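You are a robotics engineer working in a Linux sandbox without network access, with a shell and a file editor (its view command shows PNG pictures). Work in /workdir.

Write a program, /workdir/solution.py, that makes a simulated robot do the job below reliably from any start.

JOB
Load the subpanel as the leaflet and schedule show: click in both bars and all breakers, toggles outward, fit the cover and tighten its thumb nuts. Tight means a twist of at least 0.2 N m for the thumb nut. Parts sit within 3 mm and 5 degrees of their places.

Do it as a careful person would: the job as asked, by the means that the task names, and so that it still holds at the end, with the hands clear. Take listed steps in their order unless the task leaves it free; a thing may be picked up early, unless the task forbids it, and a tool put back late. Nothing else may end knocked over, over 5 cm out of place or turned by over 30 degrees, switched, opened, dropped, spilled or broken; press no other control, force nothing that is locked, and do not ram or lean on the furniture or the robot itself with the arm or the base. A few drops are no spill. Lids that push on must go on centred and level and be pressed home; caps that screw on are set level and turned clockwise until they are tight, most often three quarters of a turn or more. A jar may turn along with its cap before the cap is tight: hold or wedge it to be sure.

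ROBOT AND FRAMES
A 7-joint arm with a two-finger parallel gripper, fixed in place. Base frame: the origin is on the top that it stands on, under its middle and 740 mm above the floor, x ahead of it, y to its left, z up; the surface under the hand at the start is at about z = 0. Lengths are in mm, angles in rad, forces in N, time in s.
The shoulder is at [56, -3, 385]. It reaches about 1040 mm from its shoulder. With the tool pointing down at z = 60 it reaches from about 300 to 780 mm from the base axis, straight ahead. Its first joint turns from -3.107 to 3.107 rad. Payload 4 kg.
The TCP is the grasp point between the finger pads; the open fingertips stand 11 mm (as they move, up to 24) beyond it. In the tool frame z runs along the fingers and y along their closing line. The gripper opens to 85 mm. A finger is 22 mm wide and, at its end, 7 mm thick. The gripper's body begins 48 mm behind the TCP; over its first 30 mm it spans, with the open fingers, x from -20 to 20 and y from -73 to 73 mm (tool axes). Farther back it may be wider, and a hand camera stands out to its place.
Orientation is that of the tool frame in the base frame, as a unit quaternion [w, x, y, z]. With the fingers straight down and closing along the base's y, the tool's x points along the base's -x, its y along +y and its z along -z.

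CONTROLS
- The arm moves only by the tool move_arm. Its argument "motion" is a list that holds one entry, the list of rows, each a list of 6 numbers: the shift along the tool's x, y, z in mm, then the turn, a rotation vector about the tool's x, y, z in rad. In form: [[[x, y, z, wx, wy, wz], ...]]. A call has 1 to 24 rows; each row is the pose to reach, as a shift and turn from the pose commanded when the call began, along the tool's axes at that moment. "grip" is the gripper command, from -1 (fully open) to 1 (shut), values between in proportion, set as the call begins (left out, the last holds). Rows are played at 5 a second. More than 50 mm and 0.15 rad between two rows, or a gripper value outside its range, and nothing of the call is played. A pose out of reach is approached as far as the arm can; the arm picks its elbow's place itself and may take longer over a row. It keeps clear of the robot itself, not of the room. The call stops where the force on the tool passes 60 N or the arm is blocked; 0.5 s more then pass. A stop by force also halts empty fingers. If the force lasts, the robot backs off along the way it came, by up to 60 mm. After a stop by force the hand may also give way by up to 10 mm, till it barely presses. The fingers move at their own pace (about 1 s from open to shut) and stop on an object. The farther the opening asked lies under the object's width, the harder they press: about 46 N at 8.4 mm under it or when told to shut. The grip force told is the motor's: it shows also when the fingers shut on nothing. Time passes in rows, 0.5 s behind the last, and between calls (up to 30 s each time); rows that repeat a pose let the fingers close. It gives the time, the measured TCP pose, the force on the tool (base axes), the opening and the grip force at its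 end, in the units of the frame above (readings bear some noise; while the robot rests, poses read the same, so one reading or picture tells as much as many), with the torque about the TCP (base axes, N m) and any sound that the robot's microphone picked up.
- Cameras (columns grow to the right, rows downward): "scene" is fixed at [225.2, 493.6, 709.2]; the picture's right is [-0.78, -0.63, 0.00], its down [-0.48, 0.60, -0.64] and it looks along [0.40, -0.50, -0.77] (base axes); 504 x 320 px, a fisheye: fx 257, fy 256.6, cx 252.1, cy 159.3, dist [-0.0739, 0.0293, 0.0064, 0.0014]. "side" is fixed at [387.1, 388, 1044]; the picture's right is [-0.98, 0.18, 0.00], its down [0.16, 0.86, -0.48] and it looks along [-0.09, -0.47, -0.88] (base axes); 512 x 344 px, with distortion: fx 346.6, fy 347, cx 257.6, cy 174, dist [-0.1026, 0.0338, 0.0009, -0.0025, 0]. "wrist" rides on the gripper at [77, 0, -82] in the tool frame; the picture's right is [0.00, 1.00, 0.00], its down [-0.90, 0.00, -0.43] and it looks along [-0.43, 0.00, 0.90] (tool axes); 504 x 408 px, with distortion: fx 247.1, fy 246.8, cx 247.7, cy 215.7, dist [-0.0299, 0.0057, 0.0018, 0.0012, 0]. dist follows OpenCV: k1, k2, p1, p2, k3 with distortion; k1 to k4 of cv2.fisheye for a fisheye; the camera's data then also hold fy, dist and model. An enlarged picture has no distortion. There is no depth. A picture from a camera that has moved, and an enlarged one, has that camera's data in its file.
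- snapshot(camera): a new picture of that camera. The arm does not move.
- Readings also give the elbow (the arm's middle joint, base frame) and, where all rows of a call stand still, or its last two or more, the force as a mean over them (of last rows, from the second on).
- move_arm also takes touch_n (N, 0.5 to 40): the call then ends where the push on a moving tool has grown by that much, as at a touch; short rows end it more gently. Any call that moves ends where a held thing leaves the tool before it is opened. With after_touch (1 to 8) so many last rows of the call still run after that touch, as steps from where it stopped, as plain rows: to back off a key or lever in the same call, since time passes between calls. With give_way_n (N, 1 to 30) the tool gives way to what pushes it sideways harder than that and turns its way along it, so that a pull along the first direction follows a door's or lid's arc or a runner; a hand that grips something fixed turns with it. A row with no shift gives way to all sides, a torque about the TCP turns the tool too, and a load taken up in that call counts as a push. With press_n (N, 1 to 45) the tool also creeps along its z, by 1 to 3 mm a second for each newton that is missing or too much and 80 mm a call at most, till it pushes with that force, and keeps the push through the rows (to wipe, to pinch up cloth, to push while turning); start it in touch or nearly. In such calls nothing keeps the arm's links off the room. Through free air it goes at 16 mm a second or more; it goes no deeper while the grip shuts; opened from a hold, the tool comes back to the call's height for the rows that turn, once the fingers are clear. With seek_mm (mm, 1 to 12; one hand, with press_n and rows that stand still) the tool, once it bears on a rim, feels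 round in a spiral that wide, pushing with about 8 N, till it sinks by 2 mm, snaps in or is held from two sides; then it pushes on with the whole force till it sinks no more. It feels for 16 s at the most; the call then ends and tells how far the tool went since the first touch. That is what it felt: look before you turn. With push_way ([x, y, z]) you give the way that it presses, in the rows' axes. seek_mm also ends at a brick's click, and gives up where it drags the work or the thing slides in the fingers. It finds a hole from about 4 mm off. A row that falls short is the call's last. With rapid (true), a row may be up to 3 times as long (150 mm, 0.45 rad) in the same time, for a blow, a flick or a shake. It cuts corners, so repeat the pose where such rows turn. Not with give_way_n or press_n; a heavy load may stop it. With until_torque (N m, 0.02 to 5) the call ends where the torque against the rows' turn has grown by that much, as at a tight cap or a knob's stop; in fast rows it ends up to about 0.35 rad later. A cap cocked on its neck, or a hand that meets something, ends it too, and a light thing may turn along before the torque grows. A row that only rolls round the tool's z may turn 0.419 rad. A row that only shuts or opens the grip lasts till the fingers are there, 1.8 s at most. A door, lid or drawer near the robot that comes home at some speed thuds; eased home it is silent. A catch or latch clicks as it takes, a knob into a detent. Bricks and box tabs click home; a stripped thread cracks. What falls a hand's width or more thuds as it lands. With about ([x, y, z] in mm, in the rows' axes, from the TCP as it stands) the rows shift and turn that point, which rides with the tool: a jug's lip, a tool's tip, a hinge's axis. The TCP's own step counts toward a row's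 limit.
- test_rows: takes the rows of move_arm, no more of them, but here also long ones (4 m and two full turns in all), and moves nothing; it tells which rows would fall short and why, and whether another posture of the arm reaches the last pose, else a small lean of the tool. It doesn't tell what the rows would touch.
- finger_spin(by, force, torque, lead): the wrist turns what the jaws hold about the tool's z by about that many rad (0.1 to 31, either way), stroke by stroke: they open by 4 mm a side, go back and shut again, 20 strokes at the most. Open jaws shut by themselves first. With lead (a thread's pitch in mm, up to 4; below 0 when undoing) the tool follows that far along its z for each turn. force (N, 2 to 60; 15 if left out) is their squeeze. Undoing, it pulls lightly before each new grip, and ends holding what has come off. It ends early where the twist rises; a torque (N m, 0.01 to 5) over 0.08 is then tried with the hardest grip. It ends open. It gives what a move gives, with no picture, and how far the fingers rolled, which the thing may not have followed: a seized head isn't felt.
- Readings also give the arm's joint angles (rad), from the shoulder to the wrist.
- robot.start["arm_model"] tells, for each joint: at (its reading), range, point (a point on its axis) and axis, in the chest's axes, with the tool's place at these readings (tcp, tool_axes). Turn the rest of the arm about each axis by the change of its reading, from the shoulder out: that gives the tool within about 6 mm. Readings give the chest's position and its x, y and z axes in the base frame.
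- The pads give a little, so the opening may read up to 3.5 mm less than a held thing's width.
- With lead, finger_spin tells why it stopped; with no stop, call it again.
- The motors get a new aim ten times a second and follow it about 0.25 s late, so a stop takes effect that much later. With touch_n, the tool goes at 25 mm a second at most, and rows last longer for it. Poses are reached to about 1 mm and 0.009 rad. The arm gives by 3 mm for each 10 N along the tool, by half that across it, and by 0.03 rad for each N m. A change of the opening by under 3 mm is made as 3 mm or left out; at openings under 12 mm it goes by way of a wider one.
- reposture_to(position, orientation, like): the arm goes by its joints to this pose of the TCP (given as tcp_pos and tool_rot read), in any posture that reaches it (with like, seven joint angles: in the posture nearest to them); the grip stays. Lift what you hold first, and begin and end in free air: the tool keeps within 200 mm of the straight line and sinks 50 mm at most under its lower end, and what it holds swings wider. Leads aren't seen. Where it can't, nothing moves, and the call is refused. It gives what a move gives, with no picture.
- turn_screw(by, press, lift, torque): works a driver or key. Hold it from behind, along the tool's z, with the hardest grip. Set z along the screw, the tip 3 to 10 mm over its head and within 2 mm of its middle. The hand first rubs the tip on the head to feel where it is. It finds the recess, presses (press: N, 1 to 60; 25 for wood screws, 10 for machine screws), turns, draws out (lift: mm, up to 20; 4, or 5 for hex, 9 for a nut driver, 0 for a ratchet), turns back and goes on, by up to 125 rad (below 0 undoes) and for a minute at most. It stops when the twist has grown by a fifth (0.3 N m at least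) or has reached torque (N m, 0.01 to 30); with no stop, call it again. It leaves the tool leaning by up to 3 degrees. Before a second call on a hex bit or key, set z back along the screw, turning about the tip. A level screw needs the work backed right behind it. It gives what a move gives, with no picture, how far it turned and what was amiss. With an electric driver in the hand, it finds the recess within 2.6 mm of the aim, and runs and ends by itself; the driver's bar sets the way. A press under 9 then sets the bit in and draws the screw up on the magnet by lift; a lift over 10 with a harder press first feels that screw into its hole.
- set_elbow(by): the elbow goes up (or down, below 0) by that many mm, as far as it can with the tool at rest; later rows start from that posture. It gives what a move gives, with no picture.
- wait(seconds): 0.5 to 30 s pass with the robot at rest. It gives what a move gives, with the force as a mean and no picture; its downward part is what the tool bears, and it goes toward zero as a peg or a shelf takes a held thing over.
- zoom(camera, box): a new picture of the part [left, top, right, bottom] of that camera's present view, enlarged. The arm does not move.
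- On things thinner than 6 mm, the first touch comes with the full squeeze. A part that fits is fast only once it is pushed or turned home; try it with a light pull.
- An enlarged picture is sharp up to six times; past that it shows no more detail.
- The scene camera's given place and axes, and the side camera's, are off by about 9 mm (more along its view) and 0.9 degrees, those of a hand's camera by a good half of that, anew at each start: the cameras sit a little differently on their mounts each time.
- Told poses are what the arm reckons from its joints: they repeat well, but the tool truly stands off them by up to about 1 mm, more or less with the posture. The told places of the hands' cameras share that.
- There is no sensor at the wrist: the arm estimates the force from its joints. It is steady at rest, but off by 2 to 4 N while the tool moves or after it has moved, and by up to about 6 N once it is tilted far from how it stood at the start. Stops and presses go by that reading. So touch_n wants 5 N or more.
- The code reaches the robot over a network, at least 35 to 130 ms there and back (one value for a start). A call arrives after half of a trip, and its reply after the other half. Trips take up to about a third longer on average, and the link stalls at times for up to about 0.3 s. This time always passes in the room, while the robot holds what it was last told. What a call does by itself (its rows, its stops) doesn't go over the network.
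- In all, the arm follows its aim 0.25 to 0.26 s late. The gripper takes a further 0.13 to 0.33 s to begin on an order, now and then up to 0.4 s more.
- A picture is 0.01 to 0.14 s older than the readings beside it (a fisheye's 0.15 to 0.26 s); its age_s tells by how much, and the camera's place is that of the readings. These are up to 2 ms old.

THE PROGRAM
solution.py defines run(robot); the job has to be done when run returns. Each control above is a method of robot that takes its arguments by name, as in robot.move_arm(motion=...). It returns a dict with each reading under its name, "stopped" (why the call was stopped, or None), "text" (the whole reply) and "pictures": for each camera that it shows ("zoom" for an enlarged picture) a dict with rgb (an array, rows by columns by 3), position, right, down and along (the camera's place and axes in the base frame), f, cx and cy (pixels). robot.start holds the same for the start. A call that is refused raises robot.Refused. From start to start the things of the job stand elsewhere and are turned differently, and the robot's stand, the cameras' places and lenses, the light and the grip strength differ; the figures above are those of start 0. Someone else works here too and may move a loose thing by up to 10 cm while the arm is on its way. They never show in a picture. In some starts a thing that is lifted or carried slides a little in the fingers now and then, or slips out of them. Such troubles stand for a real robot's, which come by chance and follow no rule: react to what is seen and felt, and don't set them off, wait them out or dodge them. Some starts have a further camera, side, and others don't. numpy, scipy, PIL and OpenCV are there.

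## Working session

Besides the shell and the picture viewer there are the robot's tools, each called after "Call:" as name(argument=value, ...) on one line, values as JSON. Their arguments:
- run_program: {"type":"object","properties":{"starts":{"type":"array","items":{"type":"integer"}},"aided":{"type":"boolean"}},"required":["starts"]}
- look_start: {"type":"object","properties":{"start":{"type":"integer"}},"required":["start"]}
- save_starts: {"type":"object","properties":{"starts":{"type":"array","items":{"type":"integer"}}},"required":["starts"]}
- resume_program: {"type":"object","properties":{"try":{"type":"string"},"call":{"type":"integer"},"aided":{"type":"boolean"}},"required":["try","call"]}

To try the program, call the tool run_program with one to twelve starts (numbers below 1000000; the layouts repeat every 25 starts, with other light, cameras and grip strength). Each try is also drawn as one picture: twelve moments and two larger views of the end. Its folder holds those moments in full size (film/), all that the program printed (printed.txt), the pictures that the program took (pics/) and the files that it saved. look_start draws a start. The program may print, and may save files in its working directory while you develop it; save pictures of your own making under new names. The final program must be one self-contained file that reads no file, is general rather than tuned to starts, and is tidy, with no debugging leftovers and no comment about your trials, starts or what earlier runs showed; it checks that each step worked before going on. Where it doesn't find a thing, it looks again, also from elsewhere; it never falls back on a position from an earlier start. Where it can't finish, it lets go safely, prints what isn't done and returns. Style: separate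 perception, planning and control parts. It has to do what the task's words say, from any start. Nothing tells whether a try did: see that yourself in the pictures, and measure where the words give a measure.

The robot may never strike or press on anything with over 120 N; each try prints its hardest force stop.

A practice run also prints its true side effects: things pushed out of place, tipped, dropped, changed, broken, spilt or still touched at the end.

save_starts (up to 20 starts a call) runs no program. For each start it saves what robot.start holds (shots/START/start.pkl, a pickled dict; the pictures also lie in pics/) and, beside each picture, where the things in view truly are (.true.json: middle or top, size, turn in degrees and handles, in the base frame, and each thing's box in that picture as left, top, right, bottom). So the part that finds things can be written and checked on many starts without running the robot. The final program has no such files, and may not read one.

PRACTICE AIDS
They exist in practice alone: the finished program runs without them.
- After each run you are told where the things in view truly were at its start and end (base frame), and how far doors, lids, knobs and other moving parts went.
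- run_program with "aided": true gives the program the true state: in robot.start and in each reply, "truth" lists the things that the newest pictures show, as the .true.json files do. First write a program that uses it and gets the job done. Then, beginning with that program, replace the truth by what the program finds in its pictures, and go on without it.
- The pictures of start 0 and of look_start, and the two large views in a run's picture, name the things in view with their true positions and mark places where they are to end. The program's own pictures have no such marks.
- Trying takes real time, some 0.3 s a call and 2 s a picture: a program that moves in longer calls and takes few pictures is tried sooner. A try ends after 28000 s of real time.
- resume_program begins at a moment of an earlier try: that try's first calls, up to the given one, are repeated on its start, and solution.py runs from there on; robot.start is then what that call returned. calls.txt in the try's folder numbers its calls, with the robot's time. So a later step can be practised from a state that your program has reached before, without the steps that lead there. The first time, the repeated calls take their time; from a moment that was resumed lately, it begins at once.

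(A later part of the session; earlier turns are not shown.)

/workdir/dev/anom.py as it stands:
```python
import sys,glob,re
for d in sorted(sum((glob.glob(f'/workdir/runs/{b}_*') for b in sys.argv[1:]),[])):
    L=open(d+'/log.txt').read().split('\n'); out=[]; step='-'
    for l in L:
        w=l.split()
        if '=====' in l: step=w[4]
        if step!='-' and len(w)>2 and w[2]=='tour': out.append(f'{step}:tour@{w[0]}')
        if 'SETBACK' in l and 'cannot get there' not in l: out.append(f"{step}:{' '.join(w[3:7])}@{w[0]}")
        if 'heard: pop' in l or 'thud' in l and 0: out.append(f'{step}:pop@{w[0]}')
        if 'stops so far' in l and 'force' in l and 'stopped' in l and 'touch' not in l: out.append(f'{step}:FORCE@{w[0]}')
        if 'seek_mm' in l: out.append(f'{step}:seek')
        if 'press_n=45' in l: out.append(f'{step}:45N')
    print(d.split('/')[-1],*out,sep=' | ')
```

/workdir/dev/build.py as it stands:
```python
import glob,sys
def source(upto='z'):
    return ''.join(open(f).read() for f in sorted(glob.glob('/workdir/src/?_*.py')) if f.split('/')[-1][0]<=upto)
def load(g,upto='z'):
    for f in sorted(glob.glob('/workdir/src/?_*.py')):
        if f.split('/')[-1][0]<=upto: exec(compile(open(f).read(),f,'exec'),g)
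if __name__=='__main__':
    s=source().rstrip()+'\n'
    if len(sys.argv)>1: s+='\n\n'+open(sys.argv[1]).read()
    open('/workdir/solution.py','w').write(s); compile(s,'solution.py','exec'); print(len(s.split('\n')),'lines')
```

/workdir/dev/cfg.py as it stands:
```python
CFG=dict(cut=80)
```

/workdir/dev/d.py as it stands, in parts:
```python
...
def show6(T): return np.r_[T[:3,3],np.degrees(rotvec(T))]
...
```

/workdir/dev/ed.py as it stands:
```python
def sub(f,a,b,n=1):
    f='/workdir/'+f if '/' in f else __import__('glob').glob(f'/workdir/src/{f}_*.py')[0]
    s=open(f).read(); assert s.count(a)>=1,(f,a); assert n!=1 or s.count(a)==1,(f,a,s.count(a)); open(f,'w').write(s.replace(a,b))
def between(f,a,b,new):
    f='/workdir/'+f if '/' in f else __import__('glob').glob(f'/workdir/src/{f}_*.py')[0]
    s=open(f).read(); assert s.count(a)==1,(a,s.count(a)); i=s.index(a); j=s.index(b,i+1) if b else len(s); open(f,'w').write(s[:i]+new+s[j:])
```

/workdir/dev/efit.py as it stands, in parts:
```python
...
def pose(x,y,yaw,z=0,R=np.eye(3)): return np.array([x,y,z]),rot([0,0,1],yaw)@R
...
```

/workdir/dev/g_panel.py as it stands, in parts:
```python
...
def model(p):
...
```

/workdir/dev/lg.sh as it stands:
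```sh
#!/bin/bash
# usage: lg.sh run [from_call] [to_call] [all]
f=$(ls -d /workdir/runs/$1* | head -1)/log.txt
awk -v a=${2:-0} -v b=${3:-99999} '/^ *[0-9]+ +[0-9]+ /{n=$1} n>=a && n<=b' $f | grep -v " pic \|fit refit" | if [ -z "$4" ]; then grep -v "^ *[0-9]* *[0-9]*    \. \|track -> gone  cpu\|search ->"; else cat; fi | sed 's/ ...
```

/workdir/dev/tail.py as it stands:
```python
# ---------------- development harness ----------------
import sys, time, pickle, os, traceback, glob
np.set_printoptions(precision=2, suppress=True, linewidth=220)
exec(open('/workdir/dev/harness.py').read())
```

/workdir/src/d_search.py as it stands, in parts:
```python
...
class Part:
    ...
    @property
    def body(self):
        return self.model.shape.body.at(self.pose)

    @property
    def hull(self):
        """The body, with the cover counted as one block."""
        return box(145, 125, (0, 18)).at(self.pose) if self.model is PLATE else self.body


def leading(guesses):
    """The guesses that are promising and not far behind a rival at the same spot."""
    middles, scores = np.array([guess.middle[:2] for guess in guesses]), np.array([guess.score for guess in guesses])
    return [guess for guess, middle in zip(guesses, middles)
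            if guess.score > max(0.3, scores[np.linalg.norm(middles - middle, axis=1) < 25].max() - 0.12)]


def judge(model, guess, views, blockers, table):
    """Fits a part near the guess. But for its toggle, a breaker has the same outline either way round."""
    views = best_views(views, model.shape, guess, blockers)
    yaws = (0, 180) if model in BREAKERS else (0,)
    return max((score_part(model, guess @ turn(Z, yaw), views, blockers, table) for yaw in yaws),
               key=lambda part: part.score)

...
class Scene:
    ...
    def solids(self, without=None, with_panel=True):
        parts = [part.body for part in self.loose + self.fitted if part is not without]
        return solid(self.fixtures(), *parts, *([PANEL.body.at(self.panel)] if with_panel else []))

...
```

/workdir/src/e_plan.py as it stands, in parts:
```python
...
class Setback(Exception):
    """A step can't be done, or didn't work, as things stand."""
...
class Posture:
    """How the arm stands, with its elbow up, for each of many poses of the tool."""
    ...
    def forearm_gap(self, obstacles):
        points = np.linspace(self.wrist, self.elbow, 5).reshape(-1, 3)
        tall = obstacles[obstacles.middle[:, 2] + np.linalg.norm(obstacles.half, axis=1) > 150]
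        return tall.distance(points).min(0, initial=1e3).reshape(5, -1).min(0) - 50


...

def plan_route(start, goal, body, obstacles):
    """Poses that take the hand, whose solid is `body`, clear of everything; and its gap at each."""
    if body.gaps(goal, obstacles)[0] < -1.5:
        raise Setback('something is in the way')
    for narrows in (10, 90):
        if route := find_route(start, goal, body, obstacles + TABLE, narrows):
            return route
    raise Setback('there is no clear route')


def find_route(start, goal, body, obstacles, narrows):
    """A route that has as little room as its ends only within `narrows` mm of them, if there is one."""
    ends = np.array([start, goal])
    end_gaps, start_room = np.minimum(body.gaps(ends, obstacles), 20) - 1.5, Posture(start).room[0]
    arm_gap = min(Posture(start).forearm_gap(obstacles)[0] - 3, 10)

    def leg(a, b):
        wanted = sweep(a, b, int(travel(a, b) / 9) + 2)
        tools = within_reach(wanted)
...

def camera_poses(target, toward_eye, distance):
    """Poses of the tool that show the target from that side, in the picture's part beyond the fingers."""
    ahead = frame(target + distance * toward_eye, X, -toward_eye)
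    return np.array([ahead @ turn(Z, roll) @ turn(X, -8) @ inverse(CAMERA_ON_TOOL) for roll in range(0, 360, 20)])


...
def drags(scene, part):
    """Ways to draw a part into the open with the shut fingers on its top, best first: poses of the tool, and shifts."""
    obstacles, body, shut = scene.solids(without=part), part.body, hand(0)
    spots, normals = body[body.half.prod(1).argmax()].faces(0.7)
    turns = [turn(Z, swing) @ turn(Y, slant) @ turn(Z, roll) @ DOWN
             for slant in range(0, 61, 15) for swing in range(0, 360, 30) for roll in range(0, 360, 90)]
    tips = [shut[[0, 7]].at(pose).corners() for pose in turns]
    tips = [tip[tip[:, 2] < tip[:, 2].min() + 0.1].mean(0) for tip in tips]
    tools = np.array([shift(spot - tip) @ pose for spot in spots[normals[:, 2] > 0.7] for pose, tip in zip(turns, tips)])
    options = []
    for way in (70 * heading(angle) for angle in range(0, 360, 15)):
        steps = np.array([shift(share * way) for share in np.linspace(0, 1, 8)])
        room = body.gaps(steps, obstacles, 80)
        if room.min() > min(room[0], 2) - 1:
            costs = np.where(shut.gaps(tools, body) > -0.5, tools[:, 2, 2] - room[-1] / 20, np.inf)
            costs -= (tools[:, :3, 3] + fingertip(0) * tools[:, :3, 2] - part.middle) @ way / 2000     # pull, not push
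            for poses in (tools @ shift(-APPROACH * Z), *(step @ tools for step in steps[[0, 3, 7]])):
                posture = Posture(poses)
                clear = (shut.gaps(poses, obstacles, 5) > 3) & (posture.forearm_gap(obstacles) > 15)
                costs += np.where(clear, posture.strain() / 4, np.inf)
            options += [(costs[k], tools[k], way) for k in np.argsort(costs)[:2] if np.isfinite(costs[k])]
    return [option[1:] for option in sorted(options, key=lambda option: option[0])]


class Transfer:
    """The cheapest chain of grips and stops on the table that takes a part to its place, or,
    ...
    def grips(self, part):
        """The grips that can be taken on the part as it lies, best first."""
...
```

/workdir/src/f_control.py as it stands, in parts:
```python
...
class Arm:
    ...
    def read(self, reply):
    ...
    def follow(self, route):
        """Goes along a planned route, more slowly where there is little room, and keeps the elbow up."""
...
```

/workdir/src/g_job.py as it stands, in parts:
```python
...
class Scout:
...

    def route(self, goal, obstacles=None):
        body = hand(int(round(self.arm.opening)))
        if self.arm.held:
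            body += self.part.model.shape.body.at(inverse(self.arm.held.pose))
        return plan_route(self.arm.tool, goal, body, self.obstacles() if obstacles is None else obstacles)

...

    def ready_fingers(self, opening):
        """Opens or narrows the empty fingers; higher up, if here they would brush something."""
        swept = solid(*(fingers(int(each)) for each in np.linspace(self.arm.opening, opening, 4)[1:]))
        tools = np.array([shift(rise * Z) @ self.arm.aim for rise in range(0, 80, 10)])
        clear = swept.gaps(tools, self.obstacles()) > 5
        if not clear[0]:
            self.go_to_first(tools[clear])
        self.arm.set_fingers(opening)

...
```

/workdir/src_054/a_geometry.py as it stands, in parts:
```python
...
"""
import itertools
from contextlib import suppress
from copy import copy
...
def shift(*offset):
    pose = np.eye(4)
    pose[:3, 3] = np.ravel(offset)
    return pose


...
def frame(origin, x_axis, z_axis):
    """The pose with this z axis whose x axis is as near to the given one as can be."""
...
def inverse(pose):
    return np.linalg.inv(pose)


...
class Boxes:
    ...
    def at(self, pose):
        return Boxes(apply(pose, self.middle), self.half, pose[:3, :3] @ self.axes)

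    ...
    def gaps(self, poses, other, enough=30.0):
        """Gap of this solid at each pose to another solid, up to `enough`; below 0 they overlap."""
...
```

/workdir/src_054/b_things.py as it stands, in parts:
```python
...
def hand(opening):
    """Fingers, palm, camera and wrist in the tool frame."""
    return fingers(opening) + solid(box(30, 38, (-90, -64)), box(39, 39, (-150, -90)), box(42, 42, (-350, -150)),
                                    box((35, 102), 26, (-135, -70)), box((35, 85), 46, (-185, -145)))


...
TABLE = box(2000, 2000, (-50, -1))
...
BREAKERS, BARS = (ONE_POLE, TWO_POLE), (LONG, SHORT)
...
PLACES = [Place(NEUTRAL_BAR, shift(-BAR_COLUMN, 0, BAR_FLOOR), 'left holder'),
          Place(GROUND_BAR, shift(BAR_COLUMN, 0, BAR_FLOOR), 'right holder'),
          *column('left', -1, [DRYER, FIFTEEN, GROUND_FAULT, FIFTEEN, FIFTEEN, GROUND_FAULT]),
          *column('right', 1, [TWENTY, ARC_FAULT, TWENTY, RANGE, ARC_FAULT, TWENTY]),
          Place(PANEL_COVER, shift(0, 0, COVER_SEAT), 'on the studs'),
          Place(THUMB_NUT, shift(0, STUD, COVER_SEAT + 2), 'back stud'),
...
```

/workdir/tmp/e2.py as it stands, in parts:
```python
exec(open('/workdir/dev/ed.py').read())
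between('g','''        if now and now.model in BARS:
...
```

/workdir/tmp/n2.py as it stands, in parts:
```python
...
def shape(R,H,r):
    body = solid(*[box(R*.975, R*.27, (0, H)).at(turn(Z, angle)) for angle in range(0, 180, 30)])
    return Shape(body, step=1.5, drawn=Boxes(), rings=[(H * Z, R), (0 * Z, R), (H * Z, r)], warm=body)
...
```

```bash
cd /workdir && cp -r src src_058 && cat > tmp/ed1.py <<'E'
exec(open('/workdir/dev/ed.py').read())
sub('a', "import itertools\n", "import heapq\nimport itertools\n")
sub('e', '''def camera_poses(target, toward_eye, distance):''', '''def way_out(start, body, obstacles):
    """A route of small shifts from a tight spot into the open; none if the hand is in the open, or can't get there."""
    def measure(cells):
        tools = np.array([shift(6 * np.array(cell)) @ start for cell in cells])
        posture = Posture(tools)
        return tools, np.minimum(body.gaps(tools, obstacles + TABLE), posture.forearm_gap(obstacles)), posture.room

    _, (start_gap,), (start_room,) = measure([(0, 0, 0)])
    queue, seen = [(0.0, [(0, 0, 0)])] * int(start_gap < 25 or start_room < 3), {(0, 0, 0)}
    while queue and len(seen) < 8000:
        path = heapq.heappop(queue)[1]
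        cells = {tuple(np.add(path[-1], step)) for step in itertools.product((-1, 0, 1), repeat=3)} - seen
        seen |= cells
        for cell, _, gap, room in zip(cells, *measure([*cells, path[-1]])):
            if gap >= min(start_gap - 1.5, 3) and room >= min(start_room - 1, -1.5):
                shortfall = max(25 - gap, 0) + 3 * max(3 - room, 0)
                if not shortfall:
                    return [measure(path + [cell])[:2]]
                heapq.heappush(queue, (shortfall + len(path) / 2, path + [cell]))
    return []


def camera_poses(target, toward_eye, distance):''')
sub('e', '''    tools = np.array([shift(spot - tip) @ pose for spot in spots[normals[:, 2] > 0.7] for pose, tip in zip(turns, tips)])
''', '''    tools = np.array([shift(spot - tip) @ pose
                      for spot in spots[normals[:, 2] > 0.7] for pose, tip in zip(turns, tips)])
''')
between('g', "    def route(self, goal, obstacles=None):", "    def ready_fingers(self, opening):", '''    def body(self):
        """The hand and what it holds, in the tool frame."""
        body = hand(int(round(self.arm.opening)))
        return body + self.part.model.shape.body.at(inverse(self.arm.held.pose)) if self.arm.held else body

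    def go_to_first(self, goals, obstacles=None, wedged=True):
        """Takes the hand to the first of these poses that it can get to, and tells which that is.
        If it can get to none because it is wedged in, it first works its way out."""
        obstacles = self.obstacles() if obstacles is None else obstacles
        for k, goal in enumerate(goals[:10]):
            if route := plan_route(self.arm.tool, goal, self.body(), obstacles):
                self.arm.follow(route)
                return k
        if wedged and len(goals) and (route := way_out(self.arm.tool, self.body(), obstacles)):
            self.arm.follow(route)
            return self.go_to_first(goals, obstacles, wedged=False)
        raise Setback('the hand cannot get there')

    def go(self, goal, obstacles=None):
        self.go_to_first([goal], obstacles)

''')
between('e', "def plan_route(start, goal, body, obstacles):", "def find_route(", '''def plan_route(start, goal, body, obstacles):
    """Poses that take the hand, whose solid is `body`, clear of everything, and its gap at each; or None."""
    if body.gaps(goal, obstacles)[0] < -1.5:
        return None
    return (find_route(start, goal, body, obstacles + TABLE, 10)
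            or find_route(start, goal, body, obstacles + TABLE, 90))


''')
E
cat dev/ed.py; python tmp/ed1.py && diff src_058/g_job.py src/g_job.py; grep -n "plan_route\|\.route(" src/*.py dev/*.py | cut -c1-150
```

```text
def sub(f,a,b,n=1):
    f='/workdir/'+f if '/' in f else __import__('glob').glob(f'/workdir/src/{f}_*.py')[0]
    s=open(f).read(); assert s.count(a)>=1,(f,a); assert n!=1 or s.count(a)==1,(f,a,s.count(a)); open(f,'w').write(s.replace(a,b))
def between(f,a,b,new):
    f='/workdir/'+f if '/' in f else __import__('glob').glob(f'/workdir/src/{f}_*.py')[0]
    s=open(f).read(); assert s.count(a)==1,(a,s.count(a)); i=s.index(a); j=s.index(b,i+1) if b else len(s); open(f,'w').write(s[:i]+new+s[j:])
23c23,24
<     def route(self, goal, obstacles=None):
---
>     def body(self):
>         """The hand and what it holds, in the tool frame."""
25,27c26
<         if self.arm.held:
<             body += self.part.model.shape.body.at(inverse(self.arm.held.pose))
<         return plan_route(self.arm.tool, goal, body, self.obstacles() if obstacles is None else obstacles)
---
>         return body + self.part.model.shape.body.at(inverse(self.arm.held.pose)) if self.arm.held else body
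29,33c28,31
<     def go(self, goal, obstacles=None):
<         self.arm.follow(self.route(goal, obstacles))
< 
<     def go_to_first(self, goals, obstacles=None):
<         """Takes the hand to the first of these poses that it can get to, and tells which that is."""
---
>     def go_to_first(self, goals, obstacles=None, wedged=True):
>         """Takes the hand to the first of these poses that it can get to, and tells which that is.
>         If it can get to none because it is wedged in, it first works its way out."""
>         obstacles = self.obstacles() if obstacles is None else obstacles
35,38c33,36
<             try:
<                 route = self.route(goal, obstacles)
<             except Setback:
<                 continue
---
>             if route := plan_route(self.arm.tool, goal, self.body(), obstacles):
>                 self.arm.follow(route)
>                 return k
>         if wedged and len(goals) and (route := way_out(self.arm.tool, self.body(), obstacles)):
40c38
<             return k
---
>             return self.go_to_first(goals, obstacles, wedged=False)
41a40,42
> 
>     def go(self, goal, obstacles=None):
>         self.go_to_first([goal], obstacles)
src/e_plan.py:98:def plan_route(start, goal, body, obstacles):
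src/g_job.py:33:            if route := plan_route(self.arm.tool, goal, self.body(), obstacles):
dev/t_route.py:7:            goal=plan_lookout(p.body.corners(),FROM_ABOVE,260,tool,85,sc.solids(),sc.solids(p)); r=plan_route(tool,goal,hand(85),sc.s
dev/t_route.py:10:            goal=p.pose@g.pose@shift(-35*Z); r=plan_route(tool,goal,hand(g.opening()),sc.solids()); tool=goal; out.append(f'{a}{len(
dev/t_skew2.py:7:    try: r=plan_route(overlook(0),p.pose@g.pose@shift(-APPROACH*Z),hand(g.opening()),sc.solids()); print('   route',len(r))
dev/t_skew2.py:10:    try: r=plan_route(shift(20*Z)@p.pose@g.pose,shift(25*Z)@tr.targets(h)[0][0]@h.pose,body,sc.solids(p)); print('   route',len(r))
```

```bash
cd /workdir && cat > tmp/ed2.py <<'E'
exec(open('/workdir/dev/ed.py').read())
between('e', "def way_out(start, body, obstacles):", "def camera_poses(", '''def way_out(start, body, obstacles):
    """A route of small shifts that takes the hand from a tight spot into the open, if there is one."""
    def measure(cells):
        tools = np.array([shift(6 * np.array(cell)) @ start for cell in cells])
        posture = Posture(tools)
        return tools, np.minimum(body.gaps(tools, obstacles + TABLE), posture.forearm_gap(obstacles)), posture.room

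    queue, seen = [(0.0, [(0, 0, 0)])], {(0, 0, 0)}
    while queue and len(seen) < 8000:
        path = heapq.heappop(queue)[1]
        cells = list({tuple(np.add(path[-1], step)) for step in itertools.product((-1, 0, 1), repeat=3)} - seen)
        _, gaps, room = measure(cells + path[-1:])
        shortfalls = np.maximum(25 - gaps, 0) + 3 * np.maximum(3 - room, 0)
        if not shortfalls[-1]:
            return [measure(path)[:2]] if len(path) > 1 else None
        for k in np.flatnonzero((gaps[:-1] > min(gaps[-1] - 0.1, 3)) & (room[:-1] > min(room[-1] - 0.1, -1.5))):
            seen.add(cells[k])
            heapq.heappush(queue, (shortfalls[k] + len(path) / 2, path + [cells[k]]))
    return None


''')
E
python tmp/ed2.py && cat > tmp/r441b.py <<'E'
import sys; sys.path.insert(0,'/workdir/dev'); from d import *
v=RV('058_start441',176); sc=v.scene
T=v.tool.copy(); T[:3,3]=[625.6,-79.1,92.6]
part=[p for p in sc.loose if p.model in BARS][0]
Tset=v.tool.copy(); Tset[:3,3]=[607.5,-79.3,62.6]; part.pose=Tset@inverse(v.d['held'][0])
obs=sc.solids(); t=time.time(); r=way_out(T,hand(26),obs); print(time.time()-t)
for tool,g in zip(*r[0]): print(tool[:3,3],g.round(1),Posture(tool).room)
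tr=Transfer(sc,part,PLACES[1]); gs=tr.grips(part); print(len(gs))
for g in gs[:4]:
    t=time.time(); q=plan_route(r[0][0][-1],part.pose@g.pose@shift(-35*Z),hand(26),obs); print(show6(part.pose@g.pose), q and len(q), time.time()-t)
E
python tmp/r441b.py
```

```text
0.07011747360229492
[625.6 -79.1  92.6] 7.1 [-1.7]
[619.6 -79.1  98.6] 4.2 [0.34]
[613.6 -79.1 104.6] 3.8 [2.37]
[607.6 -79.1  98.6] 3.1 [4.32]
[607.6 -79.1  92.6] 3.2 [4.26]
[601.6 -79.1  86.6] 3.2 [6.16]
[595.6 -79.1  92.6] 3.0 [8.23]
[589.6 -79.1  98.6] 3.0 [10.27]
[583.6 -79.1 104.6] 3.0 [12.31]
[577.6 -85.1 110.6] 3.8 [14.07]
[571.6 -91.1 116.6] 12.0 [14.73]
[565.6 -97.1 122.6] 20.2 [15.31]
[ 559.6 -103.1  122.6] 25.4 [16.29]
27
[ 590.08 -101.89   55.64  -90.81  -90.67  -52.43] 2 0.07993602752685547
[ 590.08 -101.89   39.64  -90.81  -90.67  -52.43] 2 0.07422327995300293
[ 590.08 -101.89   55.64  -90.64   90.79   52.33] 2 0.08036947250366211
[ 590.08 -100.31   59.84 -100.93 -100.77  -41.81] 2 0.04344344139099121
```

```bash
cd /workdir && echo "CFG=dict(cut=80,resume=[('058_start441',1)],stop=3)" > dev/cfg.py && python dev/build.py dev/tail.py && python dev/anom.py 058 | cut -c1-200 | head -70
```

```text
2458 lines
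058_start440 | 2:45N | 3:the fingers met something@254 | 10:it is no longer@538 | 12:it slipped out of@629 | 13:the fingers met something@667
058_start441 | 0:it is no longer@87 | 1:the ground bar would@181
058_start442 | 0:it cannot be made@91 | 0:it cannot be made@95 | 3:seek
058_start443
058_start444
058_start445 | 1:seek | 2:it is no longer@167 | 2:the fingers met something@193 | 5:it slipped out of@314 | 10:it slipped out of@584 | 12:it slipped out of@669 | 13:it slipped out of@738
058_start446 | 2:45N | 10:it does not go@580 | 10:it slipped out of@582 | 11:it is no longer@667 | 12:it slipped out of@739
058_start447 | 0:it slipped out of@90 | 4:it slipped out of@330 | 4:it slipped out of@347 | 7:it slipped out of@523 | 11:seek | 11:45N | 12:it slipped out of@739 | 16:seek
058_start448 | 11:45N
058_start449 | 1:seek | 5:it does not go@332 | 7:it slipped out of@418 | 9:it slipped out of@537 | 10:it slipped out of@597 | 11:it slipped out of@667 | 12:seek | 12:seek | 12:seek | 13:it slipped out
058_start450 | 6:tour@381 | 6:the fingers met something@427 | 9:pop@595 | 9:seek | 9:seek
058_start451 | 8:seek | 8:seek | 8:it does not go@473 | 9:it slipped out of@536
```

Call:
resume_program(try="058_start441", call=142)

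```text
start 441: the program ran to its end; ended at 559 s after 108 calls; force stops 0; side effects: none; picture: runs/059_start441/film.png
truly, at the start (base frame, mm): subpanel middle [310.0, 200.0, 42.0], turned -90.0 degrees; panel cover middle [297.0, -149.0, 9.0], turned -97.0 degrees; neutral bar middle [479.0, 136.0, 7.0], turned 165.0 degrees; ground bar middle [576.0, -276.0, 7.0], turned 61.0 degrees; dryer breaker middle [371.0, 658.0, 25.0], turned -175.0 degrees; fifteen amp breaker middle [461.0, 539.0, 12.0], turned 74.0 degrees; ground fault breaker middle [150.0, 497.0, 12.0], turned 138.0 degrees; fifteen amp breaker middle [357.0, 520.0, 12.0], turned 172.0 degrees; fifteen amp breaker middle [150.0, 718.0, 12.0], turned -140.0 degrees; ground fault breaker middle [489.0, 417.0, 12.0], turned 119.0 degrees; twenty amp breaker middle [289.0, 642.0, 34.0], turned -74.0 degrees; arc fault breaker middle [252.0, 510.0, 12.0], turned -166.0 degrees; twenty amp breaker middle [374.0, 404.0, 12.0], turned -46.0 degrees; range breaker middle [489.0, 689.0, 25.0], turned 96.0 degrees; arc fault breaker middle [231.0, 391.0, 12.0], turned -49.0 degrees; twenty amp breaker middle [39.0, 468.0, 12.0], turned -111.0 degrees
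truly, at the end (base frame, mm): subpanel middle [310.0, 200.0, 42.0], turned -90.0 degrees; panel cover middle [297.0, -149.0, 9.0], turned -97.0 degrees; neutral bar middle [310.0, 313.0, 47.0], turned 90.0 degrees; ground bar middle [310.0, 87.0, 47.0], turned -89.0 degrees; dryer breaker middle [374.0, 242.0, 48.0], turned -90.0 degrees; fifteen amp breaker middle [461.0, 539.0, 12.0], turned 74.0 degrees; ground fault breaker middle [150.0, 497.0, 12.0], turned 138.0 degrees; fifteen amp breaker middle [357.0, 520.0, 12.0], turned 172.0 degrees; fifteen amp breaker middle [150.0, 718.0, 12.0], turned -140.0 degrees; ground fault breaker middle [489.0, 417.0, 12.0], turned 119.0 degrees; twenty amp breaker middle [289.0, 642.0, 34.0], turned -74.0 degrees; arc fault breaker middle [252.0, 510.0, 12.0], turned -166.0 degrees; twenty amp breaker middle [374.0, 404.0, 12.0], turned -46.0 degrees; range breaker middle [489.0, 689.0, 25.0], turned 96.0 degrees; arc fault breaker middle [231.0, 391.0, 12.0], turned -49.0 degrees; twenty amp breaker middle [39.0, 468.0, 12.0], turned -111.0 degrees
Stopped: dev stop. Not done: 15 A breaker (left column, place 2); ground fault b
step 3 t=559 real=173
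```

```bash
cd /workdir && W=200 dev/lg.sh 058_start446 566 590 all | cut -c1-200 | head -45; echo; W=200 dev/lg.sh 058_start449 318 340 all | cut -c1-200 | head -45
```

```text
 566 1136 . 1 p [211.7 431.2 68.2] F [-1.1 1.6 0.4] Tz 0.02 op 54.0 q [ 1.1 0.9 -0.2 1.8 0.4 0.5 1. ] el 653
 567 1137 . 1 grip=1.0 p [211.8 431.2 68.4] F [-1.1 1. 1.6] Tz 0.03 op 42.1 q [ 1.1 0.9 -0.3 1.8 0.4 0.5 1. ] el 653
 568 1138 . 3 p [211.8 431.1 87.9] F [ 0.4 0.9 -4.5] Tz -0.22 op 42.1 q [ 1.1 0.8 -0.3 1.8 0.4 0.5 1. ] el 666
 568 1138 pick_up -> w=42 tilt=0 cpu=1.0
 569 1143 . 18 p [336.8 205.8 174.2] F [-1.1 1.8 -2.1] Tz -0.17 op 42.1 q [ 0.7 0.5 0.1 2.2 -0.1 0.5 0.2] el 759
 570 1147 . 17 p [334.6 108.6 158.7] F [-0.8 2.4 -1.5] Tz -0.04 op 42.1 q [ 0.6 0.5 0.3 2.3 -0.3 0.4 -0.1] el 761
 571 1147 in_hand s=0.62 seen=0.40 w=342 [ 0.1 -0.2 -0.2 -0.1 0. -0.1] 
 571 1147 carry -> place=True tilt=0 cpu=1.6
 571 1147 install 
 571 1147 fit install s=0.54 seen=0.19 [ 0.5 -0.3 0.4 0. -0. 0. ]
 572 1149 . 1 p [332.5 108.8 159.1] F [-0.7 1.8 -1.1] Tz -0.01 op 42.1 q [ 0.6 0.5 0.3 2.3 -0.3 0.4 -0.1] el 762
 573 1152 . 14 touch_n=10 p [331.7 108.8 92. ] F [-0.4 2.4 -0.1] Tz -0.04 op 42.1 q [ 0.4 0.7 0.1 2.4 -0.4 0.1 0. ] el 714
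 574 1153 . 1 p [334.7 109.2 90. ] F [-1.8 2.4 -0.8] Tz -0.03 op 42.1 q [ 0.4 0.7 0.1 2.4 -0.4 0.1 0. ] el 713
 575 1154 . 1 p [336.3 108.5 90.6] F [-2.4 1.6 -1.4] Tz -0.15 op 42.1 q [ 0.4 0.7 0.1 2.4 -0.4 0.1 0. ] el 713
 576 1155 . 1 p [335.4 108.9 90. ] F [-2.1 0.3 -0.3] Tz -0.2 op 42.1 q [ 0.4 0.7 0.1 2.4 -0.4 0.1 0. ] el 712
 577 1156 . 6 touch_n=8.0 p [335.4 108.6 88.3] F [-2.5 0.8 1.2] Tz -0.02 op 42.1 q [ 0.4 0.7 0.1 2.4 -0.4 0.1 0. ] el 711 stopped in row 4: touch
 578 1156 in_hand s=0.70 seen=0.21 w=262 [-0.1 0.3 -4. 2.7 -0.1 -0.1] SLID
 579 1158 . 1 p [335.1 108.5 89.8] F [-2. 1.2 -2.1] Tz 0.05 op 42.1 q [ 0.4 0.7 0.1 2.4 -0.4 0.1 0. ] el 713
 580 1160 . 5 p [335.7 109. 159.6] F [ 0.3 0.6 -2.6] Tz -0.28 op 42.1 q [ 0.6 0.5 0.2 2.3 -0.3 0.4 -0.1] el 762
 580 1160 SETBACK it does not go in
 580 1160 PRINT 20 A breaker, right column, place 3: it does not go in; trying again
 580 1160 recover 
 581 1163 . 19 p [309. 346.9 159.4] F [0.6 1.4 0.3] Tz -0.15 op 31.3 q [ 1. 0.6 0. 1.9 -0. 0.6 0. ] el 726 stopped in row 13: the held thing left the tool; the commanded pose is now the measured one
 582 1164 . wait seconds=0.5 p [309.1 346.6 159.5] F [0.6 1.8 0.6] Tz -0.19 op 0.0 q [ 1. 0.6 0. 1.9 -0. 0.6 0. ] el 726
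 582 1164 SETBACK it slipped out of the fingers
 583 1166 . 1 grip=0.53 p [309.1 346.5 159.5] F [0.6 1.7 0.4] Tz -0.19 op 20.2 q [ 1. 0.6 0. 1.9 -0. 0.6 0. ] el 726
 584 1168 . 6 p [311.9 285.4 236. ] F [-1.5 2.4 -1.7] Tz -0.34 op 20.2 q [ 0.7 0.3 0. 2.2 -0.4 0.4 -0.2] el 788
 585 1169 . 1 grip=-1.0 p [312.1 285.4 235.9] F [-1.7 2.3 -1.1] Tz -0.29 op 85.0 q [ 0.7 0.3 0. 2.2 -0.4 0.4 -0.2] el 788
 586 1169 track -> gone cpu=0.2
 586 1169 search -> 8 cpu=5.2
 586 1169 inspect <20 A brea [402 348 12] +y s=0.57 g=1.3 mis=0.20/1.59>
 587 1176 . 4 p [357.2 325.2 171.7] F [ 0. 0.3 -0.2] Tz 0.04 op 85.0 q [ 1.1 0.5 0.3 2.2 -0.1 0.2 -0.3] el 746
 589 1176 track -> gone cpu=0.4
 589 1176 search -> 8 cpu=3.6
 589 1176 inspect -> <20 A brea [403 348 12] +y s=0.61 g=0.3 mis=0.14/1.47> cpu=4.1
 589 1176 pick_up <20 A brea [403 348 12] +y s=0.61 g=0.3 mis=0.14/1.47>
 590 1183 . 1 grip=-0.27 p [357. 324. 171.5] F [-0.3 0.8 -0.4] Tz -0.04 op 53.6 q [ 1.1 0.5 0.3 2.2 -0.1 0.2 -0.3] el 747

 318 691 . 1 p [230.2 398.6 103. ] F [ 0.3 0.5 -0.2] Tz 0.09 op 54.0 q [ 1.2 0.8 0.1 1.8 -0.4 0.6 -0.7] el 682
 319 693 . 7 touch_n=12 p [225.8 399.2 67.5] F [-0.2 0.9 -0.5] Tz 0.03 op 54.0 q [ 1.1 0.9 0.1 1.9 -0.4 0.5 -0.7] el 659
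 320 693 . 1 p [225.7 399.2 67.8] F [-0.1 0.9 -0.5] Tz 0.03 op 54.0 q [ 1.1 0.9 0.1 1.9 -0.4 0.5 -0.7] el 660
 321 695 . 1 grip=1.0 p [225.3 399.7 68. ] F [-1.3 0.8 -1. ] Tz -0.04 op 42.0 q [ 1.2 0.9 0.1 1.9 -0.4 0.5 -0.7] el 660
 322 696 . 3 p [225.1 399.1 88.5] F [ 0.2 1. -1.7] Tz -0.11 op 42.0 q [ 1.2 0.8 0.1 1.9 -0.4 0.6 -0.7] el 674
 322 696 pick_up -> w=42 tilt=8 cpu=0.9
 323 700 . 13 p [249.7 183.1 159.4] F [ 0.9 1.9 -2.5] Tz -0.1 op 42.0 q [ 0.8 0.5 0.1 2.3 -0.3 0.5 -0.3] el 761
 324 700 in_hand s=0.54 seen=0.40 w=212 [ 0.2 1.8 -0.6 0.1 -0. 0. ] 
 324 700 carry -> place=True tilt=8 cpu=1.3
 324 700 install 
 324 700 fit install s=0.58 seen=0.22 [-0.5 0.1 0.1 0. -0. 0.1]
 325 702 . 1 p [248. 183.1 159.9] F [ 1.1 1.6 -2.3] Tz -0.14 op 42.0 q [ 0.8 0.5 0.1 2.3 -0.3 0.5 -0.3] el 761
 326 705 . 14 touch_n=10 p [247.4 183.3 92.6] F [ 0.7 0.8 -1.5] Tz -0.03 op 42.0 q [ 0.7 0.7 0. 2.4 -0.4 0.2 -0.2] el 712
 327 706 . 1 p [249.7 183.3 90.8] F [-1.1 1.5 -4.2] Tz -0.19 op 42.0 q [ 0.7 0.7 0. 2.4 -0.4 0.2 -0.2] el 710
 328 707 . 1 p [250. 183.2 90.6] F [-1.7 0.2 -1.8] Tz -0.14 op 42.0 q [ 0.7 0.7 0. 2.4 -0.4 0.2 -0.2] el 710
 329 708 . 6 touch_n=8.0 p [250.1 183.1 88. ] F [-2.3 0.1 -0.6] Tz 0.0 op 42.0 q [ 0.7 0.7 0. 2.4 -0.4 0.2 -0.2] el 708 stopped in row 3: touch
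 330 708 in_hand s=0.74 seen=0.19 w=251 [ 0. -2.5 -3.1 -4. -0.1 -0. ] SLID
 331 710 . 1 p [250.2 183.1 89.6] F [-1.6 0.7 -3.6] Tz -0.07 op 42.0 q [ 0.7 0.7 0. 2.4 -0.4 0.2 -0.2] el 709
 332 711 . 5 p [251.6 183.9 159.6] F [ 1. 0.9 -3.3] Tz -0.09 op 42.0 q [ 0.8 0.5 0.1 2.3 -0.3 0.5 -0.3] el 761
 332 711 SETBACK it does not go in
 332 711 PRINT 15 A breaker, left column, place 4: it does not go in; trying again
 332 711 recover 
 333 715 . 12 p [226.4 401.1 94.6] F [ 0.5 -0.3 -2.4] Tz 0.02 op 42.0 q [ 1.2 0.8 0.1 1.8 -0.4 0.6 -0.8] el 677
 334 715 in_hand s=0.67 seen=0.43 w=395 [-0. -0.1 -4.3 1.1 -0.2 -0.1] SLID
 335 717 . 1 p [215.6 409.3 108.4] F [ 0.8 1.2 -1.7] Tz 0.06 op 42.0 q [ 1.2 0.8 0.1 1.8 -0.4 0.6 -0.8] el 685
 336 717 in_hand s=0.54 seen=0.43 w=250 [-0.4 -1.4 -1.4 0. 0.1 0. ] 
 336 717 carry -> place=False tilt=8 cpu=3.2
 336 717 set_down 
 337 720 . 1 p [224.5 400.7 108.3] F [-0.2 1.2 -2.1] Tz -0.04 op 42.0 q [ 1.2 0.8 0.1 1.9 -0.4 0.6 -0.8] el 687
 338 724 . 17 touch_n=8.0 p [225.3 400.6 72.6] F [ 0.3 1.4 -1.2] Tz 0.12 op 42.0 q [ 1.2 0.8 0.1 1.9 -0.4 0.5 -0.8] el 663 stopped in row 15: touch
 338 724 let_go snaps=5 pops=0
 339 725 . 1 grip=-0.27 p [225.3 400.7 72.6] F [ 0.1 1.4 -1.3] Tz 0.1 op 54.0 q [ 1.2 0.8 0.1 1.9 -0.4 0.5 -0.8] el 663
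 340 726 . 3 p [230.5 400.8 108.1] F [-1.3 1.5 -1.9] Tz -0.04 op 54.0 q [ 1.2 0.8 0.1 1.8 -0.4 0.6 -0.8] el 686
 340 726 inspect <15 A brea [223 400 34] +z s=0.61 g=0.3 mis=0.15/1.77>
```

```bash
cd /workdir && W=200 dev/lg.sh 058_start451 448 480 all | cut -c1-200 | head -55; echo; W=200 dev/lg.sh 058_start442 78 125 | cut -c1-200 | head -45; echo;  W=200 dev/lg.sh 058_start450 365 440 | cut -c1-200 | head -45
```

```text
 448 917 . 1 p [353.3 16.2 157.5] F [-0.2 -0.7 -0.8] Tz 0.07 op 42.1 q [ 0.2 0.5 0.2 2.3 -0.2 0.4 0.2] el 762
 449 921 . 14 touch_n=10 p [354.2 16.7 92.1] F [1.5 1.4 2.4] Tz 0.11 op 42.1 q [ 0.1 0.7 0. 2.4 -0.3 0.1 0.2] el 714
 450 922 . 1 p [355.3 16.6 91.8] F [-1.1 3. 5.2] Tz -0.03 op 42.1 q [ 0.1 0.7 0.1 2.4 -0.3 0.1 0.2] el 714
 451 922 . 1 p [356.4 16.7 91.9] F [-2.7 4.1 14. ] Tz 0.13 op 42.1 q [ 0.1 0.7 0.1 2.4 -0.3 0.1 0.2] el 714
 452 923 . 5 touch_n=8.0 p [357.6 16. 91.8] F [-0.8 2.1 -0.1] Tz 0.04 op 42.1 q [ 0.1 0.7 0. 2.4 -0.3 0.1 0.2] el 714 stopped in row 2: touch
 453 923 in_hand s=0.50 seen=0.42 w=221 [ 0.2 -0.7 -0.7 -0.1 0.1 0.1] 
 454 936 . 5 press_n=10 push_way= seek_mm=3 p [360.7 16.3 88.5] F [-0.8 0.6 1.3] Tz 0.07 op 42.1 q [ 0.1 0.7 0.1 2.3 -0.3 0.1 0.2] el 710 the tool went since the first touch: [1.3, -0.2, -0.4] stopped
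 455 936 . 1 p [360.9 16.2 87.8] F [-2.1 2.5 10.5] Tz 0.1 op 42.1 q [ 0.1 0.7 0.1 2.3 -0.3 0.1 0.2] el 709
 456 937 . 1 p [360.9 16.1 88. ] F [-1.6 2.4 6.5] Tz 0.12 op 42.1 q [ 0.1 0.7 0.1 2.3 -0.3 0.1 0.2] el 710
 457 937 in_hand s=0.58 seen=0.35 w=282 [ 0.2 -1.1 -0.8 -0. 0.1 0. ] 
 458 939 . 1 p [359.3 16.3 87.8] F [1.7 1.6 3.3] Tz 0.08 op 42.1 q [ 0.1 0.7 0. 2.4 -0.3 0.1 0.2] el 710
 459 940 . 1 p [359.2 16. 88.3] F [ 5.3 1.2 -2.1] Tz 0.15 op 42.1 q [ 0.1 0.7 0. 2.4 -0.3 0.1 0.2] el 711
 460 941 . 5 touch_n=8.0 p [359.1 16.1 87.9] F [0.4 1.1 1.2] Tz 0.08 op 42.1 q [ 0.1 0.7 0. 2.4 -0.3 0.1 0.2] el 710 stopped in row 3: touch
 461 941 in_hand s=0.55 seen=0.42 w=313 [ 0.2 -1.1 -0.7 -0.1 0.1 -0. ] 
 462 960 . 5 press_n=10 push_way= seek_mm=3 p [359.1 16.4 87.6] F [2. 1. 7.8] Tz -1.2 op 42.1 q [ 0. 0.7 0. 2.4 -0.2 0.1 0.2] el 710 the tool went since the first touch: [0.0, 0.1, -0.1]
 463 960 . 1 p [358.8 16.4 87.7] F [ 4.3 1.8 -2.3] Tz -1.26 op 42.1 q [ 0. 0.7 0. 2.4 -0.2 0.1 0.2] el 710
 464 961 . 1 p [358.9 16.4 87.7] F [ 3.9 1.1 -7.4] Tz -1.15 op 42.1 q [ 0. 0.7 0. 2.4 -0.2 0.1 0.2] el 710
 465 961 in_hand s=0.51 seen=0.40 w=239 [ 0.3 -0.8 -0.3 0. 0. -0. ] 
 466 964 . 1 p [357.5 16.6 91.4] F [1.5 0.1 0.7] Tz -0.01 op 42.1 q [ 0.1 0.7 0. 2.4 -0.2 0.1 0.2] el 713
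 467 964 . 1 p [358.3 16.9 89.7] F [ 0.4 0.5 -0.7] Tz 0.07 op 42.1 q [ 0.1 0.7 0. 2.4 -0.2 0.1 0.2] el 712
 468 965 . 1 p [358.1 16.3 90.3] F [ 0.6 1.5 -1. ] Tz 0.17 op 42.1 q [ 0.1 0.7 0. 2.3 -0.2 0.1 0.2] el 712
 469 966 . 1 p [357.6 16.6 90. ] F [-0.3 2. 0.1] Tz 0.15 op 42.1 q [ 0.1 0.7 0. 2.4 -0.2 0.1 0.2] el 712
 470 968 . 6 touch_n=8.0 p [358.4 16.5 88.3] F [ 0.2 -0.3 1.7] Tz 0.15 op 42.1 q [ 0.1 0.7 0. 2.3 -0.2 0.1 0.2] el 710 stopped in row 4: touch
 471 968 in_hand s=0.66 seen=0.34 w=328 [ 1. -2.1 -3.7 2.3 -0.1 -0.1] SLID
 472 970 . 1 p [358.3 16.6 89. ] F [ 0.1 -1. -0.7] Tz 0.13 op 42.1 q [ 0.1 0.7 0. 2.3 -0.2 0.1 0.2] el 711
 473 972 . 5 p [356.4 17.1 158.9] F [-0.4 0.3 -0.8] Tz 0.07 op 42.1 q [ 0.2 0.5 0.2 2.3 -0.2 0.4 0.1] el 762
 473 972 SETBACK it does not go in
 473 972 PRINT 20 A breaker, right column, place 1: it does not go in; trying again
 473 972 recover 
 474 977 . 18 p [ 93.2 482.1 90.4] F [ 0. -0.2 -0.9] Tz 0.08 op 42.1 q [ 1.4 0.9 -0.2 1.7 0.2 0.6 -0.1] el 662
 475 977 in_hand s=0.52 seen=0.40 w=246 [ 0.9 -2.6 -5.6 4.1 0. -0.1] SLID
 476 980 . 2 p [102.8 492.3 104.3] F [-1.2 -0.7 -0.7] Tz 0.07 op 42.1 q [ 1.4 0.8 -0.2 1.7 0.2 0.6 -0.1] el 665
 477 980 in_hand s=0.49 seen=0.41 w=226 [ 1. -2.4 -5.6 3.6 0. -0.1] SLID
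 478 983 . 2 p [ 92. 485.9 98.9] F [ 0.4 0.2 -1.7] Tz 0.05 op 42.1 q [ 1.4 0.9 -0.2 1.6 0.2 0.7 -0.1] el 657
 479 983 in_hand s=0.49 seen=0.40 w=213 [ 0.1 -0.2 0. 0. -0. -0.1] 
 479 983 carry -> place=False tilt=4 cpu=5.7
 479 983 set_down 
 480 985 . 1 p [ 91.5 486.7 98.4] F [ 0.2 -0.3 -1.6] Tz 0.03 op 42.1 q [ 1.4 0.9 -0.2 1.6 0.2 0.7 -0.1] el 656

 80 249 fit confirm s=0.46 seen=0.95 [ 0.3 0.1 3.2 -0.7 0. 0. ]
 85 256 pick_up -> w=18 tilt=0 cpu=1.7
 89 265 in_hand s=0.32 seen=0.11 w=1 [ 4.2 2.6 0.3 0.2 0.1 47.9] SLID
 91 268 in_hand s=0.25 seen=0.11 w=-13 [ 4.2 0.2 0.4 0.3 0.1 46.3] SLID
 91 268 SETBACK it cannot be made out in the fingers
 91 268 PRINT neutral bar, left holder: it cannot be made out in the fingers; trying again
 91 268 recover 
 93 273 in_hand s=0.24 seen=0.11 w=-18 [-1.8 0.4 -0. 0. -0. 43.2] SLID
 95 276 in_hand s=0.24 seen=0.11 w=-15 [ 3.2 1.2 0.2 0.2 0.1 46.2] SLID
 95 276 SETBACK it cannot be made out in the fingers
 97 281 set_down 
 99 285 let_go snaps=0 pops=0
 101 288 inspect <neutral b [ 609 -110 7] -x s=0.63 g=0.3 scr=1.8>
 104 289 inspect -> None cpu=6.0
 104 289 inspect <neutral b [558 -79 7] -x s=0.86 g=0.5 scr=0.0>
 109 309 inspect -> <neutral b [557 -80 7] +x s=0.56 g=0.3 scr=1.0> cpu=10.3
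 109 309 pick_up <neutral b [557 -80 7] +x s=0.56 g=0.3 scr=1.0>
 111 314 fit confirm s=0.91 seen=0.83 [-0.1 0.8 0.1 0. 0. -0. ]
 116 322 pick_up -> w=18 tilt=30 cpu=1.3
 121 333 in_hand s=0.80 seen=0.41 w=266 [ 0.3 -0.7 0.5 -0.3 -0. 0. ] 
 121 333 carry -> place=False tilt=60 cpu=1.2
 121 333 set_down 
 123 338 let_go snaps=0 pops=0
 125 340 pick_up <neutral b [549 -30 70] -y s=0.56 g=0.3 scr=1.0>

 365 778 let_go snaps=6 pops=0
 368 782 fill ===== 6 15 A breaker left column, place 5
 368 782 inspect <range bre [551 0 25] +y s=0.55 g=1.1 mis=0.16/2.04>
 371 786 track -> gone <range bre [ 148 -660 25] +y s=0.30 g=0.4 mis=0.36/1.55> cpu=0.3
 371 786 inspect -> <range bre [547 -2 25] +y s=0.62 g=0.3 mis=0.15/2.04> cpu=5.3
 371 786 inspect <20 A brea [326 -85 12] +y s=0.46 g=1.5 mis=0.15/1.01>
 374 793 track -> gone <range bre [ 148 -660 25] +y s=0.30 g=0.4 mis=0.36/1.55> cpu=0.2
 374 793 inspect -> <20 A brea [326 -87 12] +y s=0.58 g=0.3 mis=0.06/1.34> cpu=4.6
 374 793 inspect <ground fa [218 169 12] -y s=0.65 g=1.6 mis=0.35/0.35>
 378 803 track -> gone <range bre [ 148 -660 25] +y s=0.30 g=0.4 mis=0.36/1.55> cpu=0.1
 378 803 inspect -> <arc fault [217 168 12] +y s=0.57 g=0.4 mis=0.26/0.78> cpu=2.4
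 378 803 inspect <20 A brea [519 168 12] +y s=0.55 g=1.3 mis=0.19/1.32>
 381 808 track -> gone <range bre [ 148 -660 25] +y s=0.30 g=0.4 mis=0.36/1.55> cpu=0.2
 381 808 inspect -> <20 A brea [519 168 12] +y s=0.60 g=0.4 mis=0.13/1.35> cpu=7.0
 381 808 tour 
 414 872 SETBACK the hand cannot get there
 418 878 track -> gone <range bre [ 148 -660 25] +y s=0.30 g=0.4 mis=0.36/1.55> cpu=0.9
 418 878 inspect <15 A brea [223 45 12] -y s=0.33 g=1.3 mis=0.31/1.33>
 421 891 track -> gone <range bre [ 148 -660 25] +y s=0.30 g=0.4 mis=0.36/1.55> cpu=0.3
 421 891 inspect -> <15 A brea [222 44 12] -y s=0.55 g=0.3 mis=0.12/1.43> cpu=13.9
 421 891 pick_up <15 A brea [222 44 12] -y s=0.55 g=0.3 mis=0.12/1.43>
 424 912 fit confirm s=0.79 seen=0.46 [0.1 0.4 1.6 0. 0.2 0. ]
 424 912 fit confirm s=0.79 seen=0.46 [-0. -0.1 0.1 -0. 0.1 0. ]
 427 916 SETBACK the fingers met something
 427 916 PRINT 15 A breaker, left column, place 5: the fingers met something; trying again
 427 916 recover 
 427 916 inspect <15 A brea [221 46 12] -y s=0.55 g=0.3 mis=0.12/1.43>
 431 921 track -> gone <range bre [ 148 -660 25] +y s=0.30 g=0.4 mis=0.36/1.55> cpu=0.2
 431 921 inspect -> <15 A brea [223 44 12] -y s=0.51 g=0.3 mis=0.26/1.28> cpu=8.5
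 431 921 pick_up <15 A brea [223 44 12] -y s=0.51 g=0.3 mis=0.26/1.28>
 434 934 fit confirm s=0.84 seen=0.35 [-1.2 0.3 0.6 0. 0.1 -0. ]
 434 934 fit confirm s=0.85 seen=0.35 [ 0.1 -0.1 -0. -0. 0. -0. ]
 439 941 pick_up -> w=44 tilt=15 cpu=0.9
```

```bash
cd /workdir && echo "CFG=dict(cut=80)" > dev/cfg.py && python dev/build.py dev/tail.py && awk 'length>120{print FILENAME": "FNR}' src/*.py
```

```text
2458 lines
```

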